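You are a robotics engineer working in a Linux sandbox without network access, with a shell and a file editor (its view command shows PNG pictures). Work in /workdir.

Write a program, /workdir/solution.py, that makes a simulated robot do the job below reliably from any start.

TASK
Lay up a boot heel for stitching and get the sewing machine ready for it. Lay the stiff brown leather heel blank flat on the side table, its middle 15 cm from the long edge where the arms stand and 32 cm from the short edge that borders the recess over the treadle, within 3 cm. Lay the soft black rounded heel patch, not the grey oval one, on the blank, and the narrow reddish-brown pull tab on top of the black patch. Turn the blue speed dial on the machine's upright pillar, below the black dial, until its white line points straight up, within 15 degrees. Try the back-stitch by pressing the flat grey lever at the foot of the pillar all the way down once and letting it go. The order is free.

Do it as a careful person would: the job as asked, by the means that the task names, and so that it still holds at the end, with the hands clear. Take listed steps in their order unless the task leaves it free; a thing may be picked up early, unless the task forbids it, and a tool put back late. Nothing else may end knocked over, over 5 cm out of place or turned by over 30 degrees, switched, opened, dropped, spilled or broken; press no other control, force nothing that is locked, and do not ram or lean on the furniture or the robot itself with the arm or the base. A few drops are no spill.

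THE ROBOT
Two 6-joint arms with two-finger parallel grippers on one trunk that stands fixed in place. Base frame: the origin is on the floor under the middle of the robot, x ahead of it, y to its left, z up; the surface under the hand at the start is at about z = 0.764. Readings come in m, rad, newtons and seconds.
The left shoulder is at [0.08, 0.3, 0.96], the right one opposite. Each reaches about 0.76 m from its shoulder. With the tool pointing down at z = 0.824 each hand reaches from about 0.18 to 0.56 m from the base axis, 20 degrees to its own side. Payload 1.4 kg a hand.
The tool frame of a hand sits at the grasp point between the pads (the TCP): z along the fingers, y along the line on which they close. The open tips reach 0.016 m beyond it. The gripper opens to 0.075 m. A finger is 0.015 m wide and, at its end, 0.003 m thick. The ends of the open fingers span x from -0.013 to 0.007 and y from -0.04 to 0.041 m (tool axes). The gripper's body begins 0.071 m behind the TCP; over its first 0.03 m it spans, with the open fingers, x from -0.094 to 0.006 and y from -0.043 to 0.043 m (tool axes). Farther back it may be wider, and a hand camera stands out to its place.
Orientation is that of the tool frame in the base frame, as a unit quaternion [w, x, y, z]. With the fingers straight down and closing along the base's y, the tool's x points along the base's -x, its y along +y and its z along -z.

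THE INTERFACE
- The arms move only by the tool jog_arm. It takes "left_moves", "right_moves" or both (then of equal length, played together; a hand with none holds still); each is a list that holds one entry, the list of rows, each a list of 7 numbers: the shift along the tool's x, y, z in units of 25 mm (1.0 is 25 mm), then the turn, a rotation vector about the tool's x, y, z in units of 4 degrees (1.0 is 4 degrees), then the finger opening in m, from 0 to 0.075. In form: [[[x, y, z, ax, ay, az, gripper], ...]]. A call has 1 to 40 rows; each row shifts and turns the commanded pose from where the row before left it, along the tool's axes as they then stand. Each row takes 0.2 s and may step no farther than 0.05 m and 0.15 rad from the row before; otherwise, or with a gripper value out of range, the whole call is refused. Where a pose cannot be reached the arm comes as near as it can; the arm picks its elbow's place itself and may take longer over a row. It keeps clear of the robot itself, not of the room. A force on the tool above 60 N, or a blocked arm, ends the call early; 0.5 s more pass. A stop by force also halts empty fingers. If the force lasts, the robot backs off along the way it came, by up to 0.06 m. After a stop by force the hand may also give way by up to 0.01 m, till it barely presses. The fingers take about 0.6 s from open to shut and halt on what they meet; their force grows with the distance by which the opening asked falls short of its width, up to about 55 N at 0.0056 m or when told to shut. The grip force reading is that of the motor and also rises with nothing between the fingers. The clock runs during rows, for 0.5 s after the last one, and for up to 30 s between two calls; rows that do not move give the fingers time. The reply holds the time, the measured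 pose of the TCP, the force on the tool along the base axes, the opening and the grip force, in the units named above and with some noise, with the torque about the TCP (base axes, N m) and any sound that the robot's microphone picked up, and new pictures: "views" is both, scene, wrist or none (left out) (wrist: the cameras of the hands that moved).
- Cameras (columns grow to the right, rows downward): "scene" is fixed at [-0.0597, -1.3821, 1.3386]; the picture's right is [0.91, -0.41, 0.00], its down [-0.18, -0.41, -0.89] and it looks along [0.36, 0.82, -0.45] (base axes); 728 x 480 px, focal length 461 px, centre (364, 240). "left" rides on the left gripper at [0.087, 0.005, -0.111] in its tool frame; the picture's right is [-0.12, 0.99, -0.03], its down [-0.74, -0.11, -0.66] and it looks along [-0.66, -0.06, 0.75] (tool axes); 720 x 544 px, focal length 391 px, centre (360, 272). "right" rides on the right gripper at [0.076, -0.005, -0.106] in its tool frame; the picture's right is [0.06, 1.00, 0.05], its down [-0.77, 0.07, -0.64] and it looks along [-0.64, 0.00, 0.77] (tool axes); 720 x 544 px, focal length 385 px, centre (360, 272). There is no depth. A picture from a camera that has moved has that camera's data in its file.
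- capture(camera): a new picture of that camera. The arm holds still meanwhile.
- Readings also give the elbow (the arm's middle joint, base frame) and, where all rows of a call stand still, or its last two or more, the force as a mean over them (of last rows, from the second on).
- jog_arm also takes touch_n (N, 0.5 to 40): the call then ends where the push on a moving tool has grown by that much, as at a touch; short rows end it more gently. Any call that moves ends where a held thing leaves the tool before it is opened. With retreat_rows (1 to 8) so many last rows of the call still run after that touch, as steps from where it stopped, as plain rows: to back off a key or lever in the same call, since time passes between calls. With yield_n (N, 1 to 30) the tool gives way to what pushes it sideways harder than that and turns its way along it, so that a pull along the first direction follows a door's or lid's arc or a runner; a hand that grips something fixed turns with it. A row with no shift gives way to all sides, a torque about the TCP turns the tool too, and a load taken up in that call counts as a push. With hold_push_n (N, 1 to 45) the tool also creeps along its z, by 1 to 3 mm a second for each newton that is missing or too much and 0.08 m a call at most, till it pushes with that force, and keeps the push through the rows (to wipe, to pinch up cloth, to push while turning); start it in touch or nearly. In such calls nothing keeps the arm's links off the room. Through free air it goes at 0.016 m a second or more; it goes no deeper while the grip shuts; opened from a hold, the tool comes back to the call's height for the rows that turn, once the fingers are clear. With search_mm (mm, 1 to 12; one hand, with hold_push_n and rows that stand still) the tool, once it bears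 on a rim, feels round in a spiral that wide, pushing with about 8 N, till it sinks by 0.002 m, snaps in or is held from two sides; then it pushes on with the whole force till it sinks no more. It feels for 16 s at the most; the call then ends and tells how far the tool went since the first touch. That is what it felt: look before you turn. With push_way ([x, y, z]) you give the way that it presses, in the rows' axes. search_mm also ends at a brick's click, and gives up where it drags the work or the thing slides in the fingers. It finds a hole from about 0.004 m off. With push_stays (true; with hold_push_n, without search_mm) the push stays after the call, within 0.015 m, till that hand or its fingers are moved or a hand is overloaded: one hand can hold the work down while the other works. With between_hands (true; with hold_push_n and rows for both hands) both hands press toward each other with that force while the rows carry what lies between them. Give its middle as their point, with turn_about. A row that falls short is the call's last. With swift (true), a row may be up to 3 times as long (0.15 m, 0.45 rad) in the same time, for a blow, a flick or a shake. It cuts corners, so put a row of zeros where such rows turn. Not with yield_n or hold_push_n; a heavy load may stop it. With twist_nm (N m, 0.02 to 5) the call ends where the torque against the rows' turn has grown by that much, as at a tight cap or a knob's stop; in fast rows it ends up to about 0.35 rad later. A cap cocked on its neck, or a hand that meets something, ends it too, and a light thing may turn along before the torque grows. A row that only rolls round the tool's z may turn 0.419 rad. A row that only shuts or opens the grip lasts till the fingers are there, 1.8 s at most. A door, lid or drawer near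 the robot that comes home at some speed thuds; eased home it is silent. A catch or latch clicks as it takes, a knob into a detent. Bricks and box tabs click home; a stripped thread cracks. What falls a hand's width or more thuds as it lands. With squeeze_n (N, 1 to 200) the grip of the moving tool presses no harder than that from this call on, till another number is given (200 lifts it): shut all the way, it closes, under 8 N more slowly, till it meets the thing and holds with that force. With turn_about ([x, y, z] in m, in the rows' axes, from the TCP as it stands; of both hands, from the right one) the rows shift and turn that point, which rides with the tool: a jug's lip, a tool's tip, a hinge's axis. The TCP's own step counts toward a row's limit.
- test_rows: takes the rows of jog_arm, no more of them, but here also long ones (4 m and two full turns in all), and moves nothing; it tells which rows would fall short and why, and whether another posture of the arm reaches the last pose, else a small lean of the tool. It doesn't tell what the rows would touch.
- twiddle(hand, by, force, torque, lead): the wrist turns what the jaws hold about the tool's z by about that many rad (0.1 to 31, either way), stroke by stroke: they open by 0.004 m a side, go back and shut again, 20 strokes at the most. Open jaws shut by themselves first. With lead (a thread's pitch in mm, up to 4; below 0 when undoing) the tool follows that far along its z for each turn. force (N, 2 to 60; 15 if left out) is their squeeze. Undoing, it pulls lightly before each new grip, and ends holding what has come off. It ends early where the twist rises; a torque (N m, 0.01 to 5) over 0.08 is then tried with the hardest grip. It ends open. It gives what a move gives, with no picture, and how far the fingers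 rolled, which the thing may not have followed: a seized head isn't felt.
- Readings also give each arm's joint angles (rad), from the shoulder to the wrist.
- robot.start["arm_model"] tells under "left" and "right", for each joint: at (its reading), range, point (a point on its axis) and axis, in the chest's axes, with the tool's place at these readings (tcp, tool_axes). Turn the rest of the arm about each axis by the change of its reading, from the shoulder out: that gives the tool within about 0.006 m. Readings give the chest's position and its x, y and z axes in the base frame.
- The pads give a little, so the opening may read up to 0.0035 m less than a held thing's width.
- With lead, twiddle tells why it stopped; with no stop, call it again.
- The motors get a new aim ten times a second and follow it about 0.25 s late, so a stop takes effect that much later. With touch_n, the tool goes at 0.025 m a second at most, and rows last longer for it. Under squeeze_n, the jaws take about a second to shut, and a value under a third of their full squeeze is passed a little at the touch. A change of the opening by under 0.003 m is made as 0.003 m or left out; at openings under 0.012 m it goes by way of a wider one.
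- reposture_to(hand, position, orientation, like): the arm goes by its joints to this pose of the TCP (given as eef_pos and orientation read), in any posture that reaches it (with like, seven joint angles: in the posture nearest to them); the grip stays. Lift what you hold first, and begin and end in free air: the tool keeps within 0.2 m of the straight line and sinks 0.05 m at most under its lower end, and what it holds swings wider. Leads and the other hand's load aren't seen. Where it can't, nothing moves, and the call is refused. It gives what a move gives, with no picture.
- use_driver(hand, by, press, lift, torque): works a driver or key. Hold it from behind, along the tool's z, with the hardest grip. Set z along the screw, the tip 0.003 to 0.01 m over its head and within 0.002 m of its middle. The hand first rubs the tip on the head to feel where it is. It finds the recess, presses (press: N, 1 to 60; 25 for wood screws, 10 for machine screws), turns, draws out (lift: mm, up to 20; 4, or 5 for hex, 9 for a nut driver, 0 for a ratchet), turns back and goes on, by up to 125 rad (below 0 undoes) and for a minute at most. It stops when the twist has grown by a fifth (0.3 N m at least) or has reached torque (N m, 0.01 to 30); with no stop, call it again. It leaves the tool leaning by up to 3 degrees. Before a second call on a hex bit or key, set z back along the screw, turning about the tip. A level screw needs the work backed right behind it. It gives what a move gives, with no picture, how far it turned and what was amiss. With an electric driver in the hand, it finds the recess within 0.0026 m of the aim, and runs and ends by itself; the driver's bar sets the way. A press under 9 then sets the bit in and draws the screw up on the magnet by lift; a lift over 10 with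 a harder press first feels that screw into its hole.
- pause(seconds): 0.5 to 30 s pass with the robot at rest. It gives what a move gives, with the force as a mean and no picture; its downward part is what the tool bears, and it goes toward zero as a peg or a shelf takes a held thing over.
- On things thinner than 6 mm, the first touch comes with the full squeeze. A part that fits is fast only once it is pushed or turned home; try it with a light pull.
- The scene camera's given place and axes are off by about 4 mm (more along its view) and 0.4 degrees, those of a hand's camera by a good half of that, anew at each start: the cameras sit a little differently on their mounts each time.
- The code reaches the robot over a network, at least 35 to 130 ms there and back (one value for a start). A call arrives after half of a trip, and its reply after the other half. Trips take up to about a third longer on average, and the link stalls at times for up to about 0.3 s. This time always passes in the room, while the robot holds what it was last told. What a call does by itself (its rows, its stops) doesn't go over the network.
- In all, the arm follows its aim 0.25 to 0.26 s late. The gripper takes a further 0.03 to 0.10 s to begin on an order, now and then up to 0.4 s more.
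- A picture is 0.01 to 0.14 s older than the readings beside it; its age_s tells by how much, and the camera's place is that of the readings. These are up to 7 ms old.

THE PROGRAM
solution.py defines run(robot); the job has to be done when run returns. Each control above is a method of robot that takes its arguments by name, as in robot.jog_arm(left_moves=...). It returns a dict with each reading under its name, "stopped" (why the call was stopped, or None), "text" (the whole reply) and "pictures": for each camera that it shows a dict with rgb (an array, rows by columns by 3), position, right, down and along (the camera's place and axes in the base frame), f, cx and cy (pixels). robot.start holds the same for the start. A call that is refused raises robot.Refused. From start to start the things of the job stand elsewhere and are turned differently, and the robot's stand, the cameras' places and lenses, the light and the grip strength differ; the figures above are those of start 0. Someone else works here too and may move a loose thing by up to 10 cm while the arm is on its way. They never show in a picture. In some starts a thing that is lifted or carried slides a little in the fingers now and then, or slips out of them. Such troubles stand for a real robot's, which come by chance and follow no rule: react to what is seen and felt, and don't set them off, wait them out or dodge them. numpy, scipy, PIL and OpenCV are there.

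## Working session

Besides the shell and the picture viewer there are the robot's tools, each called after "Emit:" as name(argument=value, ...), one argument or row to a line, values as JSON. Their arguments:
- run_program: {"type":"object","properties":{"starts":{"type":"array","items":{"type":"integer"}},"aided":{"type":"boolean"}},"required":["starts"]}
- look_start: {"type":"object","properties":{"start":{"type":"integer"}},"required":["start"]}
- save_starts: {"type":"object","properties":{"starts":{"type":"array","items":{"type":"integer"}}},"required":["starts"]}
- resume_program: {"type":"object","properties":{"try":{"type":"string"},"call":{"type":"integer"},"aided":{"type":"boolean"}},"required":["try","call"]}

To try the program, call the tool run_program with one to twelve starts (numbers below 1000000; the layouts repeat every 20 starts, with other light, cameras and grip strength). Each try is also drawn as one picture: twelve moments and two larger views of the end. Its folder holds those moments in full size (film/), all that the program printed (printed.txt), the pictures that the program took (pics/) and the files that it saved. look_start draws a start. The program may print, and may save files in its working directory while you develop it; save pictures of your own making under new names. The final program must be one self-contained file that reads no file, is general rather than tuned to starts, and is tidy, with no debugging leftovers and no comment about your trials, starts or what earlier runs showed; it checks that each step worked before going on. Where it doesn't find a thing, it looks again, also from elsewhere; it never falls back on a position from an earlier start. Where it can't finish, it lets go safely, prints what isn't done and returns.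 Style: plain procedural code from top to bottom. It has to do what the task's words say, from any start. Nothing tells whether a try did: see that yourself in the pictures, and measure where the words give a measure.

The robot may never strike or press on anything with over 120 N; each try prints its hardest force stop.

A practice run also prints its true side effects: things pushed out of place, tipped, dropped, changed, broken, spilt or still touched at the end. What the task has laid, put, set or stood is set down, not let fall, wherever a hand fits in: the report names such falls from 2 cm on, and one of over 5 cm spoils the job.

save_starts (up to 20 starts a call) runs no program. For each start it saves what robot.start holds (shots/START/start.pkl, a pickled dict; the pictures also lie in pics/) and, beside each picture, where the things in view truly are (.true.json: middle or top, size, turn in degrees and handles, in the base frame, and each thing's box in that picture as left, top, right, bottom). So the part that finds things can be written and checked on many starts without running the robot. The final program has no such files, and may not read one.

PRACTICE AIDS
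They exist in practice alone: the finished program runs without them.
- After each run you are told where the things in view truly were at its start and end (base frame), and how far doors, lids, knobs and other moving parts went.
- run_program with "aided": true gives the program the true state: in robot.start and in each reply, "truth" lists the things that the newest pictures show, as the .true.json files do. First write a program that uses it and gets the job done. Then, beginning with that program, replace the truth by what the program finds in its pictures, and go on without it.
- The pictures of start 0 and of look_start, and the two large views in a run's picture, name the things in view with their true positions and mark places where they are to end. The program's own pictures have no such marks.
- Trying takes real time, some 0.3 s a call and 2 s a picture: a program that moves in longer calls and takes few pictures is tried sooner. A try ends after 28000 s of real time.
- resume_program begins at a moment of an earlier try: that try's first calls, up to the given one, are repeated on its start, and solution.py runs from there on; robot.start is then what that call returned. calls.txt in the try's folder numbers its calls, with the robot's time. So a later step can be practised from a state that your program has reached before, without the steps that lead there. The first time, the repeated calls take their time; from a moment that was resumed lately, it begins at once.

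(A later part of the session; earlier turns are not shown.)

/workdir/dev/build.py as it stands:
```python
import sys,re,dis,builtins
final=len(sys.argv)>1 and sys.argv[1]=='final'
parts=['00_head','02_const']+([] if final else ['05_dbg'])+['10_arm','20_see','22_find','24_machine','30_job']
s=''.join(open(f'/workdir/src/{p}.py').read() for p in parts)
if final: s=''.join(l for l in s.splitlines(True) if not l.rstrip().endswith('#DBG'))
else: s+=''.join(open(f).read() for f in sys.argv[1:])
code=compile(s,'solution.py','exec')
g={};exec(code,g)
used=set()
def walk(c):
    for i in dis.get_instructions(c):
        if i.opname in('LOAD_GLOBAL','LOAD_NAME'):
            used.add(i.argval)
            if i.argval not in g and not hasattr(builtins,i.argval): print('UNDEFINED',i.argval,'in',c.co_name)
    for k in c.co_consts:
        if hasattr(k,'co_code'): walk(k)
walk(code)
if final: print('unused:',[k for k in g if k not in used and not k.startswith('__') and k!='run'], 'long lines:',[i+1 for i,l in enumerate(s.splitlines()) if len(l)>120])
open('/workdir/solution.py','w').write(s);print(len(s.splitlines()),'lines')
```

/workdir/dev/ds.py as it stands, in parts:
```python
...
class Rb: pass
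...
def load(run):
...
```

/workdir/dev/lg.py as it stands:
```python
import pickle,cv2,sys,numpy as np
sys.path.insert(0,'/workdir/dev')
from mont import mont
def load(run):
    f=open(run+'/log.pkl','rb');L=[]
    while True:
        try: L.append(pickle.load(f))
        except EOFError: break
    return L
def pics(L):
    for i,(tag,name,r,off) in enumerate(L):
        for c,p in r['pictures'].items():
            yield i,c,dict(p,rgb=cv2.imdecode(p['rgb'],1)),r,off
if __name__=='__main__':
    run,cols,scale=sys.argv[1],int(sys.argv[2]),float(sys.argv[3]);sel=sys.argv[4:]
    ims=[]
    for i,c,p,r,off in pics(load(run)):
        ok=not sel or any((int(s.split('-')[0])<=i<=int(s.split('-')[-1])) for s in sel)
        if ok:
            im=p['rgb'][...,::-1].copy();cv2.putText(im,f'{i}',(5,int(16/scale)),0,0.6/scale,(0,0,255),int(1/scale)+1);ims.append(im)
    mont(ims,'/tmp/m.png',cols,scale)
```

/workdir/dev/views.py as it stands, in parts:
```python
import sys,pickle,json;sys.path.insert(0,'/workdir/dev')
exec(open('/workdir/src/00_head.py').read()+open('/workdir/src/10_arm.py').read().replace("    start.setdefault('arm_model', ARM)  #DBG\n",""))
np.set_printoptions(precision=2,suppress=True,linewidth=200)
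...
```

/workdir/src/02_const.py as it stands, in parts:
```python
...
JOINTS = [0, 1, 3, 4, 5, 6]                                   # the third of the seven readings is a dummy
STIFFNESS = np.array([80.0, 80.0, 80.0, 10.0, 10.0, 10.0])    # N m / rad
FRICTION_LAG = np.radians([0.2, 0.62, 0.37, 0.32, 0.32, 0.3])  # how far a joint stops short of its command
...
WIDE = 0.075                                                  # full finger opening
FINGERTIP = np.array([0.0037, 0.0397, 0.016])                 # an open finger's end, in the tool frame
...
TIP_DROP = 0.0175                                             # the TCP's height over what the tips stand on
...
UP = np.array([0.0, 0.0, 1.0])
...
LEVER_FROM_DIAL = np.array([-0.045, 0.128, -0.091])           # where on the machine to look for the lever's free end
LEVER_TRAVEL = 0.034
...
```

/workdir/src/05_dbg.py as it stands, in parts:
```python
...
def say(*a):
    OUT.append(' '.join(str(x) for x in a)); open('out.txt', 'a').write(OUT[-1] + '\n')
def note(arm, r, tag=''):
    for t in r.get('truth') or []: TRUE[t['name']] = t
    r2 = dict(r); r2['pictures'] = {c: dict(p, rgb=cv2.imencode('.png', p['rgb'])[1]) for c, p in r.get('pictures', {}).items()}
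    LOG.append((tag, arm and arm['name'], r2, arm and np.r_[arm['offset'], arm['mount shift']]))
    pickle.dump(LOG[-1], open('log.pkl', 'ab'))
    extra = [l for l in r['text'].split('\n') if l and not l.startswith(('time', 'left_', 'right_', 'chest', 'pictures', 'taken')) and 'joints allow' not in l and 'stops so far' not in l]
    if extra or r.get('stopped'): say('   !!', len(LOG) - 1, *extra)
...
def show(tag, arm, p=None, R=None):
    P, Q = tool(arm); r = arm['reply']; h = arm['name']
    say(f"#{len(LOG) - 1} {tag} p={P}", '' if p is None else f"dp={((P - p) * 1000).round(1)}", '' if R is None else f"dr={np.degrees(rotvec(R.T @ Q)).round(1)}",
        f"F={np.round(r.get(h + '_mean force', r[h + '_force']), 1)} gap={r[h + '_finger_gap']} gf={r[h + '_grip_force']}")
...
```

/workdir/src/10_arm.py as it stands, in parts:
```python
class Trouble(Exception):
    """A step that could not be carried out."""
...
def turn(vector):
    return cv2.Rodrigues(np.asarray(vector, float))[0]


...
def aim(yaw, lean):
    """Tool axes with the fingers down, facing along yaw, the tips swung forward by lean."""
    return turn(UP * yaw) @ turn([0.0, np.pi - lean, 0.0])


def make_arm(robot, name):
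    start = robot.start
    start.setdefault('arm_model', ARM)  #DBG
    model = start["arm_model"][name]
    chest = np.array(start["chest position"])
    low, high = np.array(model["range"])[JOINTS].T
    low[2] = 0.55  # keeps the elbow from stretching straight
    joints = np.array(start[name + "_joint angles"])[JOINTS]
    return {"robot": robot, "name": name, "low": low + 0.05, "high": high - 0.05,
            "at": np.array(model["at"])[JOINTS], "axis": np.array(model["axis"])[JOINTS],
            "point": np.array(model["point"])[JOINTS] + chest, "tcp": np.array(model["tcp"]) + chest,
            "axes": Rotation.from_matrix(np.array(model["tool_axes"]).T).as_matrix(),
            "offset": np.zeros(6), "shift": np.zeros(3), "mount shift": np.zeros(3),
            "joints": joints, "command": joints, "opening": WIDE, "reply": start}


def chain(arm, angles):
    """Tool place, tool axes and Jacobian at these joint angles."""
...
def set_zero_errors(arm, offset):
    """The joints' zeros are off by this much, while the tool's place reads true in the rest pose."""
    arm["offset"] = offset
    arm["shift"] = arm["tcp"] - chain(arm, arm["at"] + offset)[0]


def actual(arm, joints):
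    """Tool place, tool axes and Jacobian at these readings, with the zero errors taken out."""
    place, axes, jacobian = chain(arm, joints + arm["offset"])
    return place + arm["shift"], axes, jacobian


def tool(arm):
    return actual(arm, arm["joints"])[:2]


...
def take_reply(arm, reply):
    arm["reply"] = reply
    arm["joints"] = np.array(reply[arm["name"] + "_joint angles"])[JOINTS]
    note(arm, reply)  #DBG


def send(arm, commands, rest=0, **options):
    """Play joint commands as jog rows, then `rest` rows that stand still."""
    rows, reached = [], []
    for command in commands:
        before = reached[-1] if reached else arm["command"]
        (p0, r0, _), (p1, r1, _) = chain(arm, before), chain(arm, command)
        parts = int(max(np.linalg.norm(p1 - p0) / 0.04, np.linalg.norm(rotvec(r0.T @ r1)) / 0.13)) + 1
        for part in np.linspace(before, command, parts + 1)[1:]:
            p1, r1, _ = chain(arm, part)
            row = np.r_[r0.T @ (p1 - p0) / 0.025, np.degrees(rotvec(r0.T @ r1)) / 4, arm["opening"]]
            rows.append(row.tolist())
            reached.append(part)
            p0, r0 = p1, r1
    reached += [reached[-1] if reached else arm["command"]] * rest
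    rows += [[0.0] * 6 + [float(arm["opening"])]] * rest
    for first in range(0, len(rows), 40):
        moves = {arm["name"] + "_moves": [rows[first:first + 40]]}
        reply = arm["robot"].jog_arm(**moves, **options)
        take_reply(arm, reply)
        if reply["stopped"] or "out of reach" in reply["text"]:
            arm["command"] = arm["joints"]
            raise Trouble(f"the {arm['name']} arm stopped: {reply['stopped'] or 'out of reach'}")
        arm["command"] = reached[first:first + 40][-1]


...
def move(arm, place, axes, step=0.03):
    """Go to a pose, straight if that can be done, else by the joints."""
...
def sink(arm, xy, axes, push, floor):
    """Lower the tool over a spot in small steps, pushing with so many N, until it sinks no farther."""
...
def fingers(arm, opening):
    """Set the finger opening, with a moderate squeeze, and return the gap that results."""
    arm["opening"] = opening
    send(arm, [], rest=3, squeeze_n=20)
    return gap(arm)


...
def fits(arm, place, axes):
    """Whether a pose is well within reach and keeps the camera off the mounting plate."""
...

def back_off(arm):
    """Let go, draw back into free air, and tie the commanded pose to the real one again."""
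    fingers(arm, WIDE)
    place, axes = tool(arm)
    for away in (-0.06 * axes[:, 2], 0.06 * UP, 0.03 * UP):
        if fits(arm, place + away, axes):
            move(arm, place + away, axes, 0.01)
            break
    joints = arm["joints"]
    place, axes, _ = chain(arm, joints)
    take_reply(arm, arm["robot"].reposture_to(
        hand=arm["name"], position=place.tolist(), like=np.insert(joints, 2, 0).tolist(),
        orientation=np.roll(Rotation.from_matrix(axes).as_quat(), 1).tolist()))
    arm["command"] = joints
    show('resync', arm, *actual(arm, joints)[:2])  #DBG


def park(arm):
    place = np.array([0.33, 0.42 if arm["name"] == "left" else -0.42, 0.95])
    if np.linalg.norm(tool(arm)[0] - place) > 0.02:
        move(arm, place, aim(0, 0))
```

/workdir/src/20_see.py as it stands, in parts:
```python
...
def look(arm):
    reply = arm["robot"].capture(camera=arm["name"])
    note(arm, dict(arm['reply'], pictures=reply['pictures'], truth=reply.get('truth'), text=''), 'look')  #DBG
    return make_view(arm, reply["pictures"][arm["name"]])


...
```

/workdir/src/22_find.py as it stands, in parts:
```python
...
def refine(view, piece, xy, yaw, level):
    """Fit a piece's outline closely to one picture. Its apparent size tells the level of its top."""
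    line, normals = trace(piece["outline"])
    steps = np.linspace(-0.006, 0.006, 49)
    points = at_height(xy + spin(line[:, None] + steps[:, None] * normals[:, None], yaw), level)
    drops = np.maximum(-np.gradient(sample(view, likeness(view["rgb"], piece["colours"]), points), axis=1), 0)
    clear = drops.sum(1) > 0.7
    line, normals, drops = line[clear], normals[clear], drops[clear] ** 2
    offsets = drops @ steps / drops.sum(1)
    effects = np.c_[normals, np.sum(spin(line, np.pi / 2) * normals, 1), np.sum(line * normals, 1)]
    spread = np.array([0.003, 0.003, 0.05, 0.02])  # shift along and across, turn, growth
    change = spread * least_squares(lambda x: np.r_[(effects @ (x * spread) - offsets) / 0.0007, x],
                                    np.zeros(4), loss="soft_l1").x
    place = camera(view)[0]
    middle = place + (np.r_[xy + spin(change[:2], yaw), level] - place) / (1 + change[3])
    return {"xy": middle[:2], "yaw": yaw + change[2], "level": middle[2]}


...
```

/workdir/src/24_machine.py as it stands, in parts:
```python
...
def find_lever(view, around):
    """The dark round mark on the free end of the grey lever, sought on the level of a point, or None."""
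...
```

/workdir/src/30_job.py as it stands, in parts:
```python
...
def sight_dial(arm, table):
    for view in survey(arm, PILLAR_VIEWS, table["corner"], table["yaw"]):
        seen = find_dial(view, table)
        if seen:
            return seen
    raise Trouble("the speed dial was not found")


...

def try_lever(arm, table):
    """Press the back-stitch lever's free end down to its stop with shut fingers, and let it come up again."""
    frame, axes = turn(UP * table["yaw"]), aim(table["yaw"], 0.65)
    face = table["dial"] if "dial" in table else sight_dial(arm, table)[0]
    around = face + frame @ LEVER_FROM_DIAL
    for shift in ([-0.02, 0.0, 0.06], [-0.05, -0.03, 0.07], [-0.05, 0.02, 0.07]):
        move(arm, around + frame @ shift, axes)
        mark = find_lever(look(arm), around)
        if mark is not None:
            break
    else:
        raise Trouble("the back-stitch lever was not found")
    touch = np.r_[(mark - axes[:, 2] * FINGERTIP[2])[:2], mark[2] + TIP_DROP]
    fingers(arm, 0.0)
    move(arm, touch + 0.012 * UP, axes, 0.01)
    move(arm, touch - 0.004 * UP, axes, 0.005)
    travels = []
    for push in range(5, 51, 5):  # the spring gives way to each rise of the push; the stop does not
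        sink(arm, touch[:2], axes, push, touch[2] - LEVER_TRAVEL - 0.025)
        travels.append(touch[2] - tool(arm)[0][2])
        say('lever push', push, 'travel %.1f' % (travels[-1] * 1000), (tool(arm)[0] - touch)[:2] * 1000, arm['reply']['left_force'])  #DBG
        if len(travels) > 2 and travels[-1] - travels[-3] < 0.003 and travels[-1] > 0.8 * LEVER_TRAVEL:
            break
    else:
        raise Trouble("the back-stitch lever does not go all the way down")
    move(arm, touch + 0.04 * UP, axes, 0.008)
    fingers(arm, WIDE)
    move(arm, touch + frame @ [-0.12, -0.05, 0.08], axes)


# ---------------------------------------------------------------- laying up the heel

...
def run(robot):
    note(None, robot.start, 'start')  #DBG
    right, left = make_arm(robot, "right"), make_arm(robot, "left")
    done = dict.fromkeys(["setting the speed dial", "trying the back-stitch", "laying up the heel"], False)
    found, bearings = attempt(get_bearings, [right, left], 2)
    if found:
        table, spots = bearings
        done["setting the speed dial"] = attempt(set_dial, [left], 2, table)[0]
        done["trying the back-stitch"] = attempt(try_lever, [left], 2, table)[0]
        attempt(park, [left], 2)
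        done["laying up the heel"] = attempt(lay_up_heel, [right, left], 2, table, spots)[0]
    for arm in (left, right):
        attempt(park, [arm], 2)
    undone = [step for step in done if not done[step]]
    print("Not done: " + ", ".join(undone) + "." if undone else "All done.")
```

```bash
cd /workdir && cat > /tmp/a.py <<'E'
exec(open('/workdir/dev/ds.py').read())
for run,a,b in (('runs/012_start202',44,70),('runs/012_start204',42,70)):
    L=lg.load(run);rb=Rb();rb.start=L[0][2];arm=make_arm(rb,'left')
    for i in range(a,b):
        tag,name,r,off=L[i]
        if name!='left': continue
        set_zero_errors(arm,off[:6]);arm['joints']=np.array(r['left_joint angles'])[JOINTS]
        p,R=tool(arm);tip=p+R[:,2]*0.016
        print(i,(tip*1000).round(1),'lean %.1f'%np.degrees(np.arccos(-R[2,2])),r['left_force'],r['left_wrist_torque'],r['left_finger_gap'],[l for l in r['text'].split('\n') if 'heard' in l], [k for k in r if 'hear' in k or 'sound' in k])
E
python3 /tmp/a.py
```

```text
44 [534.7 357.2 896.6] lean 37.2 [-4.8, -1.1, -1.3] [0.05, -0.1, 0.05] 0.0745 [] []
45 [535.5 357.7 896.6] lean 37.2 [-2.5, -1.0, -0.5] [0.03, -0.03, 0.01] 0.0 [] []
46 [541.  361.9 867.1] lean 36.8 [0.0, -0.6, 2.6] [-0.04, 0.05, 0.03] 0.0 [] []
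47 [541.1 358.9 851.1] lean 36.8 [-1.3, 0.9, 2.1] [0.03, 0.02, -0.01] 0.0 [] []
48 [540.3 361.8 840.5] lean 36.3 [-3.9, -0.9, 5.7] [0.0, 0.07, -0.05] 0.0 [] []
49 [540.4 360.3 833.3] lean 36.3 [-0.9, 0.3, 6.3] [0.0, 0.09, 0.01] 0.0 [] []
50 [540.4 359.8 828.2] lean 36.7 [-0.2, -0.4, 6.1] [-0.02, 0.06, 0.07] 0.0 [] []
51 [540.1 358.  824. ] lean 36.7 [1.1, 0.8, 7.1] [-0.01, 0.14, -0.03] 0.0 [] []
52 [540.2 358.  822.2] lean 36.8 [-1.5, -0.5, 8.8] [-0.03, 0.14, 0.01] 0.0 [] []
53 [540.5 358.  820.6] lean 36.9 [-1.9, 0.4, 9.0] [-0.01, 0.16, 0.05] 0.0 [] []
54 [540.4 357.1 819.1] lean 36.8 [-1.5, -0.3, 8.5] [-0.04, 0.04, -0.02] 0.0 [] []
55 [539.6 358.9 817.4] lean 36.8 [-0.8, -0.3, 8.6] [-0.01, 0.14, 0.04] 0.0 [] []
56 [540.9 356.7 817. ] lean 36.9 [-4.6, 0.0, 8.9] [-0.07, 0.13, -0.1] 0.0 ['heard: thud'] ['heard']
57 [539.8 357.6 814.4] lean 36.7 [-5.6, -1.0, 14.1] [-0.07, 0.08, -0.08] 0.0 [] []
58 [539.6 358.6 814.4] lean 36.7 [-5.2, -0.7, 14.5] [-0.07, 0.07, 0.03] 0.0 [] []
59 [538.  357.  811.7] lean 36.2 [-2.9, 0.8, 21.0] [-0.13, 0.18, 0.05] 0.0 [] []
60 [537.6 357.8 811.3] lean 36.2 [-3.7, -1.8, 20.9] [-0.14, 0.09, 0.05] 0.0 [] []
61 [534.3 359.2 808.1] lean 35.6 [-3.2, -0.6, 23.6] [-0.06, 0.14, -0.01] 0.0 [] []
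62 [533.1 357.2 804.5] lean 35.3 [-2.8, -0.9, 25.3] [-0.09, 0.08, 0.05] 0.0 [] []
63 [533.3 359.2 803.7] lean 35.3 [-6.6, -0.6, 26.7] [-0.09, 0.05, -0.04] 0.0 [] []
64 [532.2 356.8 801.3] lean 35.0 [-7.7, 0.0, 30.2] [-0.14, 0.03, -0.05] 0.0 [] []
65 [532.4 358.2 801.1] lean 35.1 [-9.3, -1.0, 32.9] [-0.13, 0.09, 0.05] 0.0 [] []
66 [532.3 357.2 800.4] lean 35.3 [-2.4, -0.3, 37.1] [-0.11, 0.18, 0.01] 0.0 [] []
67 [541.3 358.5 817. ] lean 38.5 [-7.8, -0.3, 7.3] [-0.05, 0.19, -0.02] 0.0 [] []
68 [535.3 390.1 819.3] lean 38.0 [-7.9, 4.2, 6.9] [-0.31, 0.18, -0.13] 0.0745 [] []
69 [492.  384.6 849.3] lean 34.9 [2.7, 1.3, -1.2] [0.05, -0.04, 0.09] 0.075 [] []
42 [542.9 178.9 935. ] lean 83.0 [1.9, 0.2, -4.6] [-0.06, -0.04, -0.01] 0.0746 [] []
43 [521.  304.1 889.2] lean 37.2 [-4.3, -1.1, -1.0] [-0.01, -0.01, 0.07] 0.0746 [] []
44 [521.  304.1 889.2] lean 37.2 [-4.3, -1.1, -1.0] [-0.01, -0.01, 0.07] 0.0746 [] []
45 [520.9 303.7 889.3] lean 36.9 [-1.7, -0.1, 0.2] [0.01, -0.01, 0.01] 0.0 [] []
46 [529.8 303.4 860. ] lean 36.7 [-1.0, 1.1, 1.1] [0.0, 0.08, -0.02] 0.0 [] []
47 [532.1 304.7 847.7] lean 37.2 [4.2, -0.1, 3.4] [0.04, 0.1, -0.02] 0.0 [] []
48 [530.6 302.8 843.7] lean 37.5 [2.0, 0.6, 7.8] [-0.05, 0.01, -0.04] 0.0 [] []
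49 [531.1 304.6 843.4] lean 37.5 [-3.7, -0.3, 8.2] [-0.01, 0.01, -0.02] 0.0 [] []
50 [529.5 303.  836. ] lean 36.8 [0.4, 0.8, 9.6] [-0.03, -0.16, -0.03] 0.0 [] []
51 [529.3 303.1 829.4] lean 36.8 [1.0, 0.8, 11.8] [0.05, -0.05, 0.04] 0.0 [] []
52 [529.4 304.6 825.8] lean 36.9 [-2.9, -0.6, 12.4] [-0.05, -0.1, 0.03] 0.0 [] []
53 [529.5 303.1 823.8] lean 36.8 [-2.4, 0.4, 13.6] [0.06, -0.12, 0.0] 0.0 [] []
54 [529.1 304.2 822.6] lean 36.8 [-2.0, 0.6, 13.8] [0.01, -0.08, 0.02] 0.0 [] []
55 [529.4 302.8 821.5] lean 36.9 [-1.8, -0.1, 14.6] [0.06, -0.2, 0.01] 0.0 [] []
56 [529.5 304.2 821.3] lean 37.0 [-2.3, -0.7, 14.1] [0.03, -0.11, 0.05] 0.0 [] []
57 [527.4 300.8 815.1] lean 36.4 [-1.9, 0.5, 16.5] [0.06, -0.14, 0.03] 0.0 [] []
58 [527.7 301.9 811.5] lean 36.6 [-2.8, -0.3, 19.1] [0.01, -0.32, -0.04] 0.0 ['heard: thud'] ['heard']
59 [527.9 302.9 810.9] lean 36.6 [-4.7, -0.4, 21.0] [0.04, -0.24, 0.1] 0.0 [] []
60 [522.8 300.3 804.4] lean 35.5 [-3.0, 0.7, 24.6] [0.01, -0.34, -0.06] 0.0 [] []
61 [522.5 302.2 803.5] lean 35.3 [-6.2, -0.8, 26.8] [0.01, -0.48, -0.02] 0.0 [] []
62 [521.3 303.2 802.3] lean 35.0 [-8.9, -0.2, 32.7] [0.04, -0.59, 0.06] 0.0 [] []
63 [521.4 301.2 802.3] lean 35.0 [-7.3, -0.8, 34.2] [0.02, -0.48, 0.01] 0.0 [] []
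64 [520.4 303.3 801.9] lean 34.8 [-13.0, -0.8, 38.5] [0.08, -0.79, 0.04] 0.0 [] []
65 [531.6 304.3 887.4] lean 37.2 [3.8, 0.4, -2.2] [-0.01, -0.06, -0.03] 0.0 [] []
66 [531.6 304.3 887.4] lean 37.2 [1.2, 1.1, -1.6] [-0.02, -0.02, -0.01] 0.0746 [] []
67 [411.6 256.  931.4] lean 38.0 [2.6, 0.4, 0.1] [-0.01, -0.06, -0.08] 0.0746 [] []
68 [329.4 419.5 930.7] lean 0.3 [-3.3, -1.9, -0.4] [-0.01, -0.02, 0.04] 0.0746 [] []
69 [437.7  80.  787.8] lean 2.7 [-6.0, 3.5, 0.7] [-0.08, -0.02, 0.01] 0.0746 [] []
```

```bash
cd /workdir
cat > /tmp/a.py <<'E'
exec(open('/workdir/dev/ds.py').read())
L=lg.load('runs/012_start202');print(L[56][2]['heard'])
def ld(f):
    f=open(f,'rb');o=[]
    while True:
        try:o.append(pickle.load(f))
        except EOFError: return o
import collections
S=collections.defaultdict(list)
for run in sorted(glob.glob('runs/009*')+glob.glob('runs/01[02]*')):
    if not os.path.exists(run+'/lag.pkl'): continue
    f=open(run+'/log.pkl','rb');rb=Rb();rb.start=pickle.load(f)[2]
    for n in ('left','right'):
        arm=make_arm(rb,n);E=[];Q=[]
        for d in ld(run+'/lag.pkl'):
            if d[3]!=n: continue
            res=d[1]+d[0]*FRICTION_LAG
            if abs(res).max()>0.05: continue
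            E.append(chain(arm,d[2])[2]@res);Q.append((res,chain(arm,d[2])[2]))
        E=np.array(E)
        print(run[5:],n,len(E),'mean',(E[:,:3].mean(0)*1000).round(1),'sd',(E[:,:3].std(0)*1000).round(1),'start',(np.array(rb.start[n+'_eef_pos'])*1000).round(1),rb.start[n+'_orientation'])
        for g in (0,.15,.3,.5,.7):
            b=np.zeros(6);bq=np.zeros(6)
            for e,(res,J) in zip(E,Q):
                S['c',g].append((e-b)[:3]);b+=g*(e-b)
                S['q',g].append((J@(res-bq))[:3]);bq+=g*(res-bq)
for k,v in S.items(): print(k,(np.sqrt(np.mean(np.square(v),0))*1000).round(2))
E
python3 /tmp/a.py
```

```text
thud
009_start101 left 13 mean [-1.4 -0.1 -0.4] sd [0.9 0.9 1.2] start [396.4 299.1 885.5] [-0.001, 0.005, 1.0, 0.003]
009_start101 right 19 mean [ 0.2 -0.7 -0. ] sd [0.9 0.9 1.3] start [ 393.5 -300.7  884.4] [-0.007, -0.001, 1.0, 0.004]
009_start103 left 13 mean [-0.4 -0.3 -0.5] sd [0.6 0.8 1.5] start [397.7 298.  885.4] [0.002, 0.003, 1.0, -0.003]
009_start103 right 19 mean [-0.4  0.3 -0.2] sd [0.5 0.6 1.3] start [ 397.  -299.5  884.4] [0.0, -0.006, 1.0, -0.004]
009_start104 left 13 mean [-0.8 -0.2 -0.8] sd [0.8 0.8 1.3] start [393.7 303.  890.8] [-0.007, 0.0, 1.0, 0.003]
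009_start104 right 19 mean [0.  0.5 0.2] sd [0.9 1.  2.1] start [ 398.  -296.9  884.2] [0.002, -0.005, 1.0, 0.004]
009_start108 left 13 mean [-0.2  0.4 -0.1] sd [0.7 0.6 1. ] start [396.4 300.5 885.3] [-0.001, -0.001, 1.0, -0.004]
009_start108 right 19 mean [-0.6 -0.1 -0.1] sd [1.  0.8 1.5] start [ 397.2 -299.7  884.3] [0.001, -0.004, 1.0, -0.003]
009_start112 left 13 mean [-0.6  0.3 -0.2] sd [1.  0.8 1.4] start [397.6 299.3 885.2] [0.001, 0.006, 1.0, 0.004]
009_start112 right 19 mean [-0.6  0.1 -0.4] sd [1.  1.1 1.1] start [ 397.6 -301.   884.2] [0.002, 0.001, 1.0, 0.003]
009_start113 left 13 mean [ 0.2  0.8 -0.4] sd [0.7 0.7 1.1] start [397.9 300.2 893.6] [0.0, 0.001, 1.0, -0.005]
009_start113 right 19 mean [-0.7 -0.4  0. ] sd [0.8 0.9 0.9] start [ 397.7 -299.6  884.4] [0.002, -0.002, 1.0, 0.003]
009_start115 left 13 mean [-0.8  0.1 -1.2] sd [0.6 0.5 0.9] start [399.2 300.3 885. ] [0.005, 0.004, 1.0, 0.004]
009_start115 right 19 mean [-0.6 -0.4  0.2] sd [1.1 0.9 1.3] start [ 396.5 -300.3  884.4] [-0.001, -0.001, 1.0, 0.004]
009_start116 left 13 mean [-0.5 -0.3  0.6] sd [0.6 0.5 0.8] start [397.2 297.6 885.5] [0.001, 0.004, 1.0, -0.003]
009_start116 right 19 mean [ 0.1  0.3 -1.2] sd [0.9 0.8 1.2] start [ 397.1 -298.8  884.3] [0.002, -0.006, 1.0, -0.003]
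009_start117 left 13 mean [-0.2  0.5 -0.8] sd [1.  0.6 1.2] start [397.4 300.9 886.4] [0.002, 0.0, 1.0, -0.003]
009_start117 right 19 mean [-0.3  0.4 -0. ] sd [1.1 0.8 1.4] start [ 393.8 -299.8  885.1] [-0.005, -0.004, 1.0, -0.004]
009_start119 left 12 mean [-0.6  0.1 -0.1] sd [0.8 0.5 1. ] start [396.6 301.6 886. ] [-0.001, 0.001, 1.0, 0.0]
009_start119 right 19 mean [ 0.1 -0.   0.2] sd [1.2 0.5 2.7] start [ 398.1 -300.7  884.5] [0.003, -0.001, 1.0, 0.003]
012_start202 left 21 mean [-1.2  0.7 -2.3] sd [1.9 1.4 5. ] start [399.  300.8 884.8] [0.004, 0.0, 1.0, -0.003]
012_start202 right 33 mean [-3.8 -0.  -1.3] sd [2.2 1.1 2. ] start [ 397.3 -301.5  884.3] [0.0, 0.0, 1.0, 0.001]
012_start204 left 26 mean [-0.3  0.5 -0.6] sd [1.  1.1 1.9] start [394.5 303.  890.5] [-0.004, 0.0, 1.0, 0.004]
012_start204 right 36 mean [-0.4 -0.5  0.4] sd [1.2 0.9 2. ] start [ 398.  -303.2  884.7] [0.002, 0.001, 1.0, -0.004]
('c', 0) [1.63 0.97 2.03]
('q', 0) [1.63 0.97 2.03]
('c', 0.15) [1.14 0.92 1.99]
('q', 0.15) [1.15 0.95 1.99]
('c', 0.3) [1.12 0.94 2.09]
('q', 0.3) [1.15 0.99 2.09]
('c', 0.5) [1.18 1.   2.26]
('q', 0.5) [1.21 1.06 2.26]
('c', 0.7) [1.26 1.07 2.46]
('q', 0.7) [1.29 1.13 2.45]
```

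```bash
cd /workdir && cat > /tmp/a.py <<'E'
exec(open('/workdir/dev/ds.py').read())
def ld(f):
    f=open(f,'rb');o=[]
    while True:
        try:o.append(pickle.load(f))
        except EOFError: return o
run='runs/012_start202'
f=open(run+'/log.pkl','rb');rb=Rb();rb.start=pickle.load(f)[2]
arm=make_arm(rb,'right')
print([round(1000*(chain(arm,d[2])[2]@(d[1]+d[0]*FRICTION_LAG))[0],1) if d[3]=='right' else 'L' for d in ld(run+'/lag.pkl')])
L=lg.load(run);arm=make_arm(rb,'left');q=np.array(L[66][2]['left_joint angles'])[JOINTS]
for push in (30,35):
    dq=-push*chain(arm,q)[2][2]/STIFFNESS;print(dq,chain(arm,q+dq)[0]-chain(arm,q)[0],np.linalg.norm(chain(arm,q+dq)[0]-chain(arm,q)[0]))
print(L[67][2]['text'])
E
python3 /tmp/a.py | sed 's/np.float64//g'; sed -n 60,72p runs/012_start202/calls.txt | cut -c1-200
```

```text
['L', (-1.0), (-1.4), (1.2), (-1.7), (0.5), (-0.5), (-0.4), (-1.1), (-1.3), (-2.3), 'L', 'L', 'L', 'L', 'L', 'L', 'L', 'L', 'L', 'L', 'L', 'L', 'L', 'L', 'L', 'L', 'L', 'L', 'L', 'L', (-6.4), (-3.0), (-4.5), (-5.9), (-5.3), (-6.3), (-5.4), (-5.0), (-6.7), (-5.2), (-5.6), (-6.1), (-5.1), (-3.5), (-5.0), (-5.7), (-4.3), (-3.9), (-5.0), (-4.8), (-5.0), (-5.2), (-6.8), (-5.2), (-3.6)]
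[-0.    0.17  0.12  0.36  0.01  0.  ] [-0.17 -0.02 -0.1 ] 0.19760857936901338
[-0.    0.2   0.14  0.42  0.01  0.  ] [-0.2  -0.03 -0.11] 0.22693807431992674
time: 105.0
left_eef_pos: [0.53, 0.3606, 0.8432]
left_orientation: [0.367, -0.023, 0.93, 0.018]
left_force: [-7.8, -0.3, 7.3]
left_wrist_torque: [-0.05, 0.19, -0.02]
left_finger_gap: 0.0
left_grip_force: 0.0
left_joint angles: [-0.136, 0.461, 0.0, 1.976, -0.047, 1.527, -0.072]
left_elbow: [0.1961, 0.319, 1.1959]
right_eef_pos: [0.3276, -0.4208, 0.9482]
right_orientation: [0.007, 0.01, 1.0, 0.0]
right_force: [0.9, 0.2, 0.0]
right_wrist_torque: [-0.03, 0.0, -0.01]
right_finger_gap: 0.075
right_grip_force: 0.0
right_joint angles: [-0.375, 0.232, 0.0, 1.689, 1.208, 1.567, -0.354]
right_elbow: [0.1351, -0.3301, 1.217]
left joints allow a turn about the tool's z of: [1.92, -2.094]
chest position: [-0.0004, -0.0002, 0.9601]
chest axes: [[1.0, 0.0001, 0.0002], [-0.0001, 1.0, 0.0001], [-0.0002, -0.0001, 1.0]]
stops so far: 1
stopped in row 1 (left hand): the arm was blocked (hand on something outside); the commanded pose is now the measured one
60 98.4 s jog_arm
61 99.2 s jog_arm
62 100.1 s jog_arm
63 100.9 s jog_arm
64 102.0 s jog_arm
65 102.8 s jog_arm
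66 103.7 s jog_arm
67 105.0 s jog_arm
68 106.6 s jog_arm
69 109.2 s jog_arm
70 110.0 s reposture_to
71 111.9 s jog_arm
72 112.0 s capture
```

```bash
cd /workdir && python3 - <<'E'
import re
def sub(f,a,b):
    s=open(f).read();assert s.count(a)==1,(f,a,s.count(a));open(f,'w').write(s.replace(a,b))
f='src/30_job.py';s=open(f).read()
a=s.index('def try_lever');b=s.index('# ---------------------------------------------------------------- laying up')
s=s[:a]+'''def press_home(arm, touch, axes):
    """Press down from a touch, harder and harder, until the lever is at its stop. Returns whether it got there."""
    travels, heard = [0.0, 0.0], False
    sounds = arm["sounds"]
    for push in range(5, 41, 5):
        try:
            sink(arm, touch[:2], axes, push, touch[2] - LEVER_TRAVEL - 0.012 - 0.0006 * push)
        except Trouble:
            return push > 25 and travels[-1] > LEVER_TRAVEL
        travels.append(touch[2] - tool(arm)[0][2])
        say('lever push', push, 'travel %.1f' % (travels[-1] * 1000), (tool(arm)[0] - touch)[:2] * 1000, arm['reply']['left_force'])  #DBG
        if travels[-1] > 0.8 * LEVER_TRAVEL:
            if heard or travels[-1] - travels[-3] < 0.007:  # the spring gives way to a harder push; the stop does not
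                return True
            heard = arm["sounds"] > sounds
    return travels[-1] > LEVER_TRAVEL


def try_lever(arm, table):
    """Press the back-stitch lever's free end down to its stop with shut fingers, and let it come up again."""
    frame, axes = turn(UP * table["yaw"]), aim(table["yaw"], 0.65)
    face = table["dial"] if "dial" in table else sight_dial(arm, table)[0]
    around = face + frame @ LEVER_FROM_DIAL
    for shift in ([-0.02, 0.0, 0.06], [-0.05, -0.03, 0.07], [-0.05, 0.02, 0.07]):
        if table.get("lever tried"):
            break
        move(arm, around + frame @ shift, axes)
        mark = find_lever(look(arm), around)
        if mark is None:
            continue
        touch = np.r_[(mark - axes[:, 2] * FINGERTIP[2])[:2], mark[2] + TIP_DROP]
        fingers(arm, 0.0)
        move(arm, touch + 0.012 * UP, axes, 0.01)
        move(arm, touch - 0.004 * UP, axes, 0.005)
        table["lever tried"] = press_home(arm, touch, axes)
        move(arm, touch + 0.04 * UP, axes, 0.008)
        fingers(arm, WIDE)
        resync(arm)
    if not table.get("lever tried"):
        raise Trouble("the back-stitch lever could not be pressed all the way down")
    move(arm, around + frame @ [-0.13, -0.05, 0.1], axes)


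'''+s[b:]
open(f,'w').write(s)
sub(f,'''    right, left = make_arm(robot, "right"), make_arm(robot, "left")
''','''    right, left = make_arm(robot, "right"), make_arm(robot, "left")
    right["other"], left["other"] = left, right
''')
f='src/10_arm.py'
sub(f,'''"joints": joints, "command": joints, "opening": WIDE, "reply": start}''','''"joints": joints, "command": joints, "opening": WIDE, "reply": start, "sounds": 0, "stopped": False}''')
sub(f,'''    note(arm, reply)  #DBG''','''    arm["sounds"] += bool(reply.get("heard"))
    note(arm, reply)  #DBG''')
sub(f,'''            arm["command"] = arm["joints"]
            raise''','''            arm["command"], arm["stopped"] = arm["joints"], True
            raise''')
s=open(f).read();a=s.index('def back_off');b=s.index('def park')
s=s[:a]+'''def resync(arm):
    """A stop of either arm changes the commanded poses of both. In free air, set them to known ones again."""
    for each in (arm["other"], arm) if arm["stopped"] else ():
        joints = each["joints"]
        place, axes, _ = chain(each, joints)
        take_reply(each, each["robot"].reposture_to(
            hand=each["name"], position=place.tolist(), like=np.insert(joints, 2, 0).tolist(),
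            orientation=np.roll(Rotation.from_matrix(axes).as_quat(), 1).tolist()))
        each["command"], each["stopped"] = joints, False
        show('resync', each, *actual(each, joints)[:2])  #DBG


def back_off(arm):
    """Let go and draw back into free air."""
    fingers(arm, WIDE)
    place, axes = tool(arm)
    for away in (-0.06 * axes[:, 2], 0.06 * UP, 0.03 * UP):
        if fits(arm, place + away, axes):
            move(arm, place + away, axes, 0.01)
            break
    resync(arm)


'''+s[b:]
open(f,'w').write(s)
sub('src/22_find.py','''np.zeros(4), loss="soft_l1").x''','''np.zeros(4), bounds=(-2.5, 2.5), loss="soft_l1").x''')
E
python3 dev/build.py
```

```text
959 lines
```

Emit:
run_program(
  starts=[216,113,108],
  aided=true,
)

```text
start 216: the program ran to its end; ended at 210 s after 111 calls; force stops 0; side effects: none; picture: runs/013_start216/film.png
truly, at the start (base frame, m): speed dial middle [0.596, 0.153, 0.932], turned to 55.0 degrees (shut -60.0, open 60.0); reverse lever middle [0.561, 0.209, 0.834], turned to -0.0 degrees (shut 0.0, open 14.0); flat heel counter blank middle [0.216, -0.018, 0.759], turned 1.0 degrees; front of the side table top [0.297, -0.565, 0.757], turned -89.0 degrees; black heel patch middle [0.496, -0.023, 0.758], its own corners [[0.452, 0.006, 0.758], [0.453, -0.053, 0.758], [0.54, -0.044, 0.758], [0.539, -0.001, 0.758]], 100% lying open; brown pull tab middle [0.508, -0.233, 0.758], its own corners [[0.446, -0.22, 0.758], [0.446, -0.247, 0.758], [0.571, -0.246, 0.758], [0.571, -0.219, 0.758]], 100% lying open; grey toe patch middle [0.271, -0.446, 0.758], its own corners [[0.225, -0.417, 0.758], [0.232, -0.483, 0.758], [0.316, -0.464, 0.758], [0.311, -0.419, 0.758]], 100% lying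 open; stitch length dial middle [0.595, 0.183, 1.017], turned to 0.0 degrees (shut -60.0, open 60.0); boot buckle middle [0.649, -0.413, 0.819], turned -53.0 degrees; green winder key middle [0.635, -0.106, 0.816], slid to -0.0 (shut 0.0, open 0.002); hook cover middle [0.636, 0.506, 0.922], turned to -0.0 degrees (shut 0.0, open 120.0); boot buckle middle [0.729, -0.362, 0.823], turned -69.0 degrees; spare boot upper middle [0.713, -0.447, 0.785], its own corners [[0.459, -0.402, 0.763], [0.471, -0.65, 0.759], [0.968, -0.501, 0.758], [0.839, -0.299, 0.758]], 93% lying open; roller foot middle [0.624, 0.559, 0.954], turned to -0.0 degrees (shut 0.0, open 360.0); presser bar middle [0.629, 0.553, 0.984], slid to -0.0 (shut 0.0, open 0.012); knee lifter middle [0.544, 0.27, 0.557], turned to -0.0 degrees (shut 0.0, open 14.0)
truly, at the end (base frame, m): speed dial middle [0.596, 0.153, 0.932], turned to -2.2 degrees (shut -60.0, open 60.0); reverse lever middle [0.561, 0.209, 0.834], turned to -0.0 degrees (shut 0.0, open 14.0); flat heel counter blank middle [0.319, -0.164, 0.759], turned 1.0 degrees; front of the side table top [0.297, -0.565, 0.757], turned -89.0 degrees; black heel patch middle [0.317, -0.165, 0.762], its own corners [[0.273, -0.135, 0.762], [0.274, -0.195, 0.762], [0.36, -0.186, 0.762], [0.36, -0.142, 0.762]], 100% lying open; brown pull tab middle [0.316, -0.165, 0.764], its own corners [[0.253, -0.152, 0.764], [0.254, -0.179, 0.764], [0.379, -0.178, 0.764], [0.378, -0.151, 0.764]], 100% lying open; grey toe patch middle [0.271, -0.446, 0.758], its own corners [[0.225, -0.417, 0.758], [0.232, -0.483, 0.758], [0.316, -0.464, 0.758], [0.311, -0.419, 0.758]], 100% lying open; thread tension nut middle [0.573, 0.483, 1.054], turned to 0.0 degrees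 (shut -90.0, open 90.0); blue pre-tension knob middle [0.573, 0.436, 1.125], turned to 0.0 degrees (shut -90.0, open 90.0); hook cover middle [0.636, 0.506, 0.922], turned to -0.0 degrees (shut 0.0, open 120.0); roller foot middle [0.624, 0.559, 0.954], turned to -0.0 degrees (shut 0.0, open 360.0); presser bar middle [0.629, 0.553, 0.984], slid to -0.0 (shut 0.0, open 0.012); boot buckle middle [0.649, -0.413, 0.819], turned -53.0 degrees; boot buckle middle [0.533, 0.685, 0.809], turned -55.0 degrees; stitch length dial middle [0.595, 0.183, 1.017], turned to 0.0 degrees (shut -60.0, open 60.0); boot upper at the machine middle [0.6, 0.65, 0.775], its own corners [[0.368, 0.701, 0.703], [0.367, 0.45, 0.717], [0.852, 0.591, 0.762], [0.726, 0.796, 0.758]], 93% lying open
truly, parts that move: speed dial turns from -60 (shut) to 60 (open) degrees: 55 at the start, -2.2 to 55 on the way, -2.2 at the end; reverse lever turns from 0 (shut) to 14 (open) degrees: -0 at the start, -0 to 14 on the way, -0 at the end; stitch length dial turns from -60 (shut) to 60 (open) degrees: 0 at the start, 0 to 0 on the way, 0 at the end; green winder key slides from 0 (shut) to 2 (open) mm: -0 at the start, -0 to -0 on the way, -0 at the end; hook cover turns from 0 (shut) to 120 (open) degrees: -0 at the start, -0 to -0 on the way, -0 at the end; roller foot turns from 0 (shut) to 360 (open) degrees: -0 at the start, -0 to -0 on the way, -0 at the end; presser bar slides from 0 (shut) to 12 (open) mm: -0 at the start, -0 to -0 on the way, -0 at the end; knee lifter turns from 0 (shut) to 14 (open) degrees: -0 at the start, -0 to -0 on the way, -0 at the end
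All done.

start 113: the program ran to its end; ended at 211 s after 113 calls; force stops 0; side effects: none; picture: runs/013_start113/film.png
truly, at the start (base frame, m): speed dial middle [0.62, 0.045, 0.931], turned to 55.0 degrees (shut -60.0, open 60.0); reverse lever middle [0.591, 0.105, 0.833], turned to -0.0 degrees (shut 0.0, open 14.0); flat heel counter blank middle [0.225, -0.084, 0.758], turned -6.0 degrees; front of the side table top [0.243, -0.636, 0.756], turned -96.0 degrees; black heel patch middle [0.501, -0.119, 0.757], its own corners [[0.46, -0.085, 0.757], [0.455, -0.144, 0.757], [0.541, -0.145, 0.757], [0.546, -0.102, 0.757]], 100% lying open; brown pull tab middle [0.49, -0.329, 0.757], its own corners [[0.429, -0.309, 0.757], [0.426, -0.336, 0.757], [0.55, -0.349, 0.757], [0.553, -0.322, 0.757]], 100% lying open; winder spindle middle [0.635, -0.278, 0.817], turned to 0.0 degrees (shut 0.0, open 360.0); green winder key middle [0.629, -0.217, 0.815], slid to -0.0 (shut 0.0, open 0.002); grey toe patch middle [0.23, -0.514, 0.757], its own corners [[0.188, -0.48, 0.757], [0.187, -0.547, 0.757], [0.272, -0.537, 0.757], [0.273, -0.492, 0.757]], 100% lying open; boot buckle middle [0.61, -0.523, 0.818], turned -60.0 degrees; stitch length dial middle [0.622, 0.075, 1.016], turned to 0.0 degrees (shut -60.0, open 60.0); white bobbin middle [0.694, -0.166, 0.765], turned -95.0 degrees; red bobbin dish middle [0.676, -0.126, 0.763], turned -95.0 degrees; boot buckle middle [0.694, -0.482, 0.821], turned -75.0 degrees; black bobbin middle [0.658, -0.087, 0.765], turned -95.0 degrees; empty bobbin middle [0.697, -0.128, 0.765], turned -95.0 degrees
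truly, at the end (base frame, m): speed dial middle [0.62, 0.045, 0.931], turned to -2.0 degrees (shut -60.0, open 60.0); reverse lever middle [0.591, 0.105, 0.833], turned to -0.0 degrees (shut 0.0, open 14.0); flat heel counter blank middle [0.311, -0.241, 0.758], turned -6.0 degrees; front of the side table top [0.243, -0.636, 0.756], turned -96.0 degrees; black heel patch middle [0.31, -0.243, 0.761], its own corners [[0.27, -0.209, 0.761], [0.263, -0.268, 0.761], [0.35, -0.27, 0.761], [0.355, -0.226, 0.761]], 100% lying open; brown pull tab middle [0.308, -0.245, 0.763], its own corners [[0.248, -0.224, 0.762], [0.245, -0.251, 0.762], [0.369, -0.265, 0.762], [0.372, -0.239, 0.762]], 100% lying open; grey toe patch middle [0.23, -0.514, 0.757], its own corners [[0.188, -0.48, 0.757], [0.187, -0.547, 0.757], [0.272, -0.537, 0.757], [0.273, -0.492, 0.757]], 100% lying open; boot buckle middle [0.61, -0.523, 0.818], turned -60.0 degrees; winder spindle middle [0.635, -0.278, 0.817], turned to 0.0 degrees (shut 0.0, open 360.0); spare boot upper middle [0.669, -0.565, 0.783], its own corners [[0.421, -0.492, 0.761], [0.405, -0.74, 0.757], [0.916, -0.646, 0.757], [0.811, -0.431, 0.756]], 93% lying open; green winder key middle [0.629, -0.217, 0.815], slid to -0.0 (shut 0.0, open 0.002); boot buckle middle [0.694, -0.482, 0.821], turned -75.0 degrees; boot upper at the machine middle [0.678, 0.538, 0.774], its own corners [[0.454, 0.615, 0.701], [0.425, 0.365, 0.715], [0.923, 0.451, 0.76], [0.821, 0.669, 0.756]], 93% lying open
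truly, parts that move: speed dial turns from -60 (shut) to 60 (open) degrees: 55 at the start, -2 to 55 on the way, -2 at the end; reverse lever turns from 0 (shut) to 14 (open) degrees: -0 at the start, -0 to 14 on the way, -0 at the end; winder spindle turns from 0 (shut) to 360 (open) degrees: 0 at the start, 0 to 0 on the way, 0 at the end; green winder key slides from 0 (shut) to 2 (open) mm: -0 at the start, -0 to -0 on the way, -0 at the end; stitch length dial turns from -60 (shut) to 60 (open) degrees: 0 at the start, 0 to 0 on the way, 0 at the end; power switch turns from -12 (shut) to 12 (open) degrees: 12 at the start, 12 to 12 on the way, 12 at the end; handwheel turns from 0 (shut) to 360 (open) degrees: 0 at the start, 0 to 0 on the way, 0 at the end; roller foot turns from 0 (shut) to 360 (open) degrees: -0 at the start, -0 to -0 on the way, -0 at the end
All done.

start 108: the program ran to its end; ended at 225 s after 118 calls; force stops 0; side effects: none; picture: runs/013_start108/film.png
truly, at the start (base frame, m): speed dial middle [0.628, 0.073, 0.929], turned to 55.0 degrees (shut -60.0, open 60.0); reverse lever middle [0.599, 0.132, 0.831], turned to -0.0 degrees (shut 0.0, open 14.0); flat heel counter blank middle [0.309, 0.034, 0.756], turned -5.0 degrees; front of the side table top [0.261, -0.613, 0.754], turned -95.0 degrees; black heel patch middle [0.512, -0.093, 0.755], its own corners [[0.471, -0.059, 0.755], [0.466, -0.119, 0.755], [0.553, -0.118, 0.755], [0.557, -0.075, 0.755]], 100% lying open; brown pull tab middle [0.504, -0.303, 0.755], its own corners [[0.443, -0.284, 0.755], [0.44, -0.311, 0.755], [0.565, -0.322, 0.755], [0.567, -0.295, 0.755]], 100% lying open; winder spindle middle [0.649, -0.25, 0.816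], turned to 0.0 degrees (shut 0.0, open 360.0); green winder key middle [0.642, -0.189, 0.813], slid to -0.0 (shut 0.0, open 0.002); grey toe patch middle [0.247, -0.492, 0.755], its own corners [[0.204, -0.458, 0.755], [0.204, -0.525, 0.755], [0.289, -0.514, 0.755], [0.289, -0.469, 0.755]], 100% lying open; boot buckle middle [0.627, -0.495, 0.816], turned -59.0 degrees; red bobbin middle [0.64, -0.127, 0.763], turned -76.0 degrees; hook cover middle [0.702, 0.42, 0.919], turned to -0.0 degrees (shut 0.0, open 120.0); stitch length dial middle [0.63, 0.103, 1.014], turned to 0.0 degrees (shut -60.0, open 60.0); grey bobbin middle [0.631, -0.09, 0.763], turned -76.0 degrees; blue pre-tension knob middle [0.632, 0.357, 1.122], turned to 0.0 degrees (shut -90.0, open 90.0); roller foot middle [0.696, 0.474, 0.95], turned to -0.0 degrees (shut 0.0, open 360.0)
truly, at the end (base frame, m): speed dial middle [0.628, 0.073, 0.929], turned to -4.4 degrees (shut -60.0, open 60.0); reverse lever middle [0.599, 0.132, 0.831], turned to -0.0 degrees (shut 0.0, open 14.0); flat heel counter blank middle [0.316, -0.215, 0.756], turned -6.0 degrees; front of the side table top [0.261, -0.613, 0.754], turned -95.0 degrees; black heel patch middle [0.316, -0.216, 0.759], its own corners [[0.276, -0.182, 0.759], [0.27, -0.241, 0.759], [0.357, -0.242, 0.759], [0.361, -0.199, 0.759]], 100% lying open; brown pull tab middle [0.315, -0.218, 0.761], its own corners [[0.255, -0.197, 0.761], [0.252, -0.224, 0.761], [0.376, -0.238, 0.761], [0.379, -0.211, 0.761]], 100% lying open; grey toe patch middle [0.247, -0.492, 0.755], its own corners [[0.204, -0.458, 0.755], [0.204, -0.525, 0.755], [0.289, -0.514, 0.755], [0.289, -0.469, 0.755]], 100% lying open; thread tension nut middle [0.638,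 0.403, 1.051], turned to 0.0 degrees (shut -90.0, open 90.0); boot buckle middle [0.627, -0.495, 0.816], turned -59.0 degrees; blue pre-tension knob middle [0.632, 0.357, 1.122], turned to 0.0 degrees (shut -90.0, open 90.0); roller foot middle [0.696, 0.474, 0.95], turned to -0.0 degrees (shut 0.0, open 360.0); boot buckle middle [0.617, 0.609, 0.805], turned -61.0 degrees; hook cover middle [0.702, 0.42, 0.919], turned to -0.0 degrees (shut 0.0, open 120.0); spare boot upper middle [0.687, -0.536, 0.782], its own corners [[0.438, -0.466, 0.759], [0.426, -0.715, 0.755], [0.935, -0.614, 0.755], [0.827, -0.401, 0.755]], 93% lying open; boot upper at the machine middle [0.68, 0.567, 0.772], its own corners [[0.454, 0.64, 0.7], [0.429, 0.39, 0.713], [0.925, 0.484, 0.759], [0.82, 0.7, 0.755]], 93% lying open; stitch length dial middle [0.63, 0.103, 1.014], turned to 0.0 degrees (shut -60.0, open 60.0)
truly, parts that move: speed dial turns from -60 (shut) to 60 (open) degrees: 55 at the start, -4.4 to 55 on the way, -4.4 at the end; reverse lever turns from 0 (shut) to 14 (open) degrees: -0 at the start, -0 to 14 on the way, -0 at the end; winder spindle turns from 0 (shut) to 360 (open) degrees: 0 at the start, 0 to 0 on the way, 0 at the end; green winder key slides from 0 (shut) to 2 (open) mm: -0 at the start, -0 to -0 on the way, -0 at the end; hook cover turns from 0 (shut) to 120 (open) degrees: -0 at the start, -0 to -0 on the way, -0 at the end; stitch length dial turns from -60 (shut) to 60 (open) degrees: 0 at the start, 0 to 0 on the way, 0 at the end; blue pre-tension knob turns from -90 (shut) to 90 (open) degrees: 0 at the start, 0 to 0 on the way, 0 at the end; roller foot turns from 0 (shut) to 360 (open) degrees: -0 at the start, -0 to -0 on the way, -0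 at the end
All done.
```

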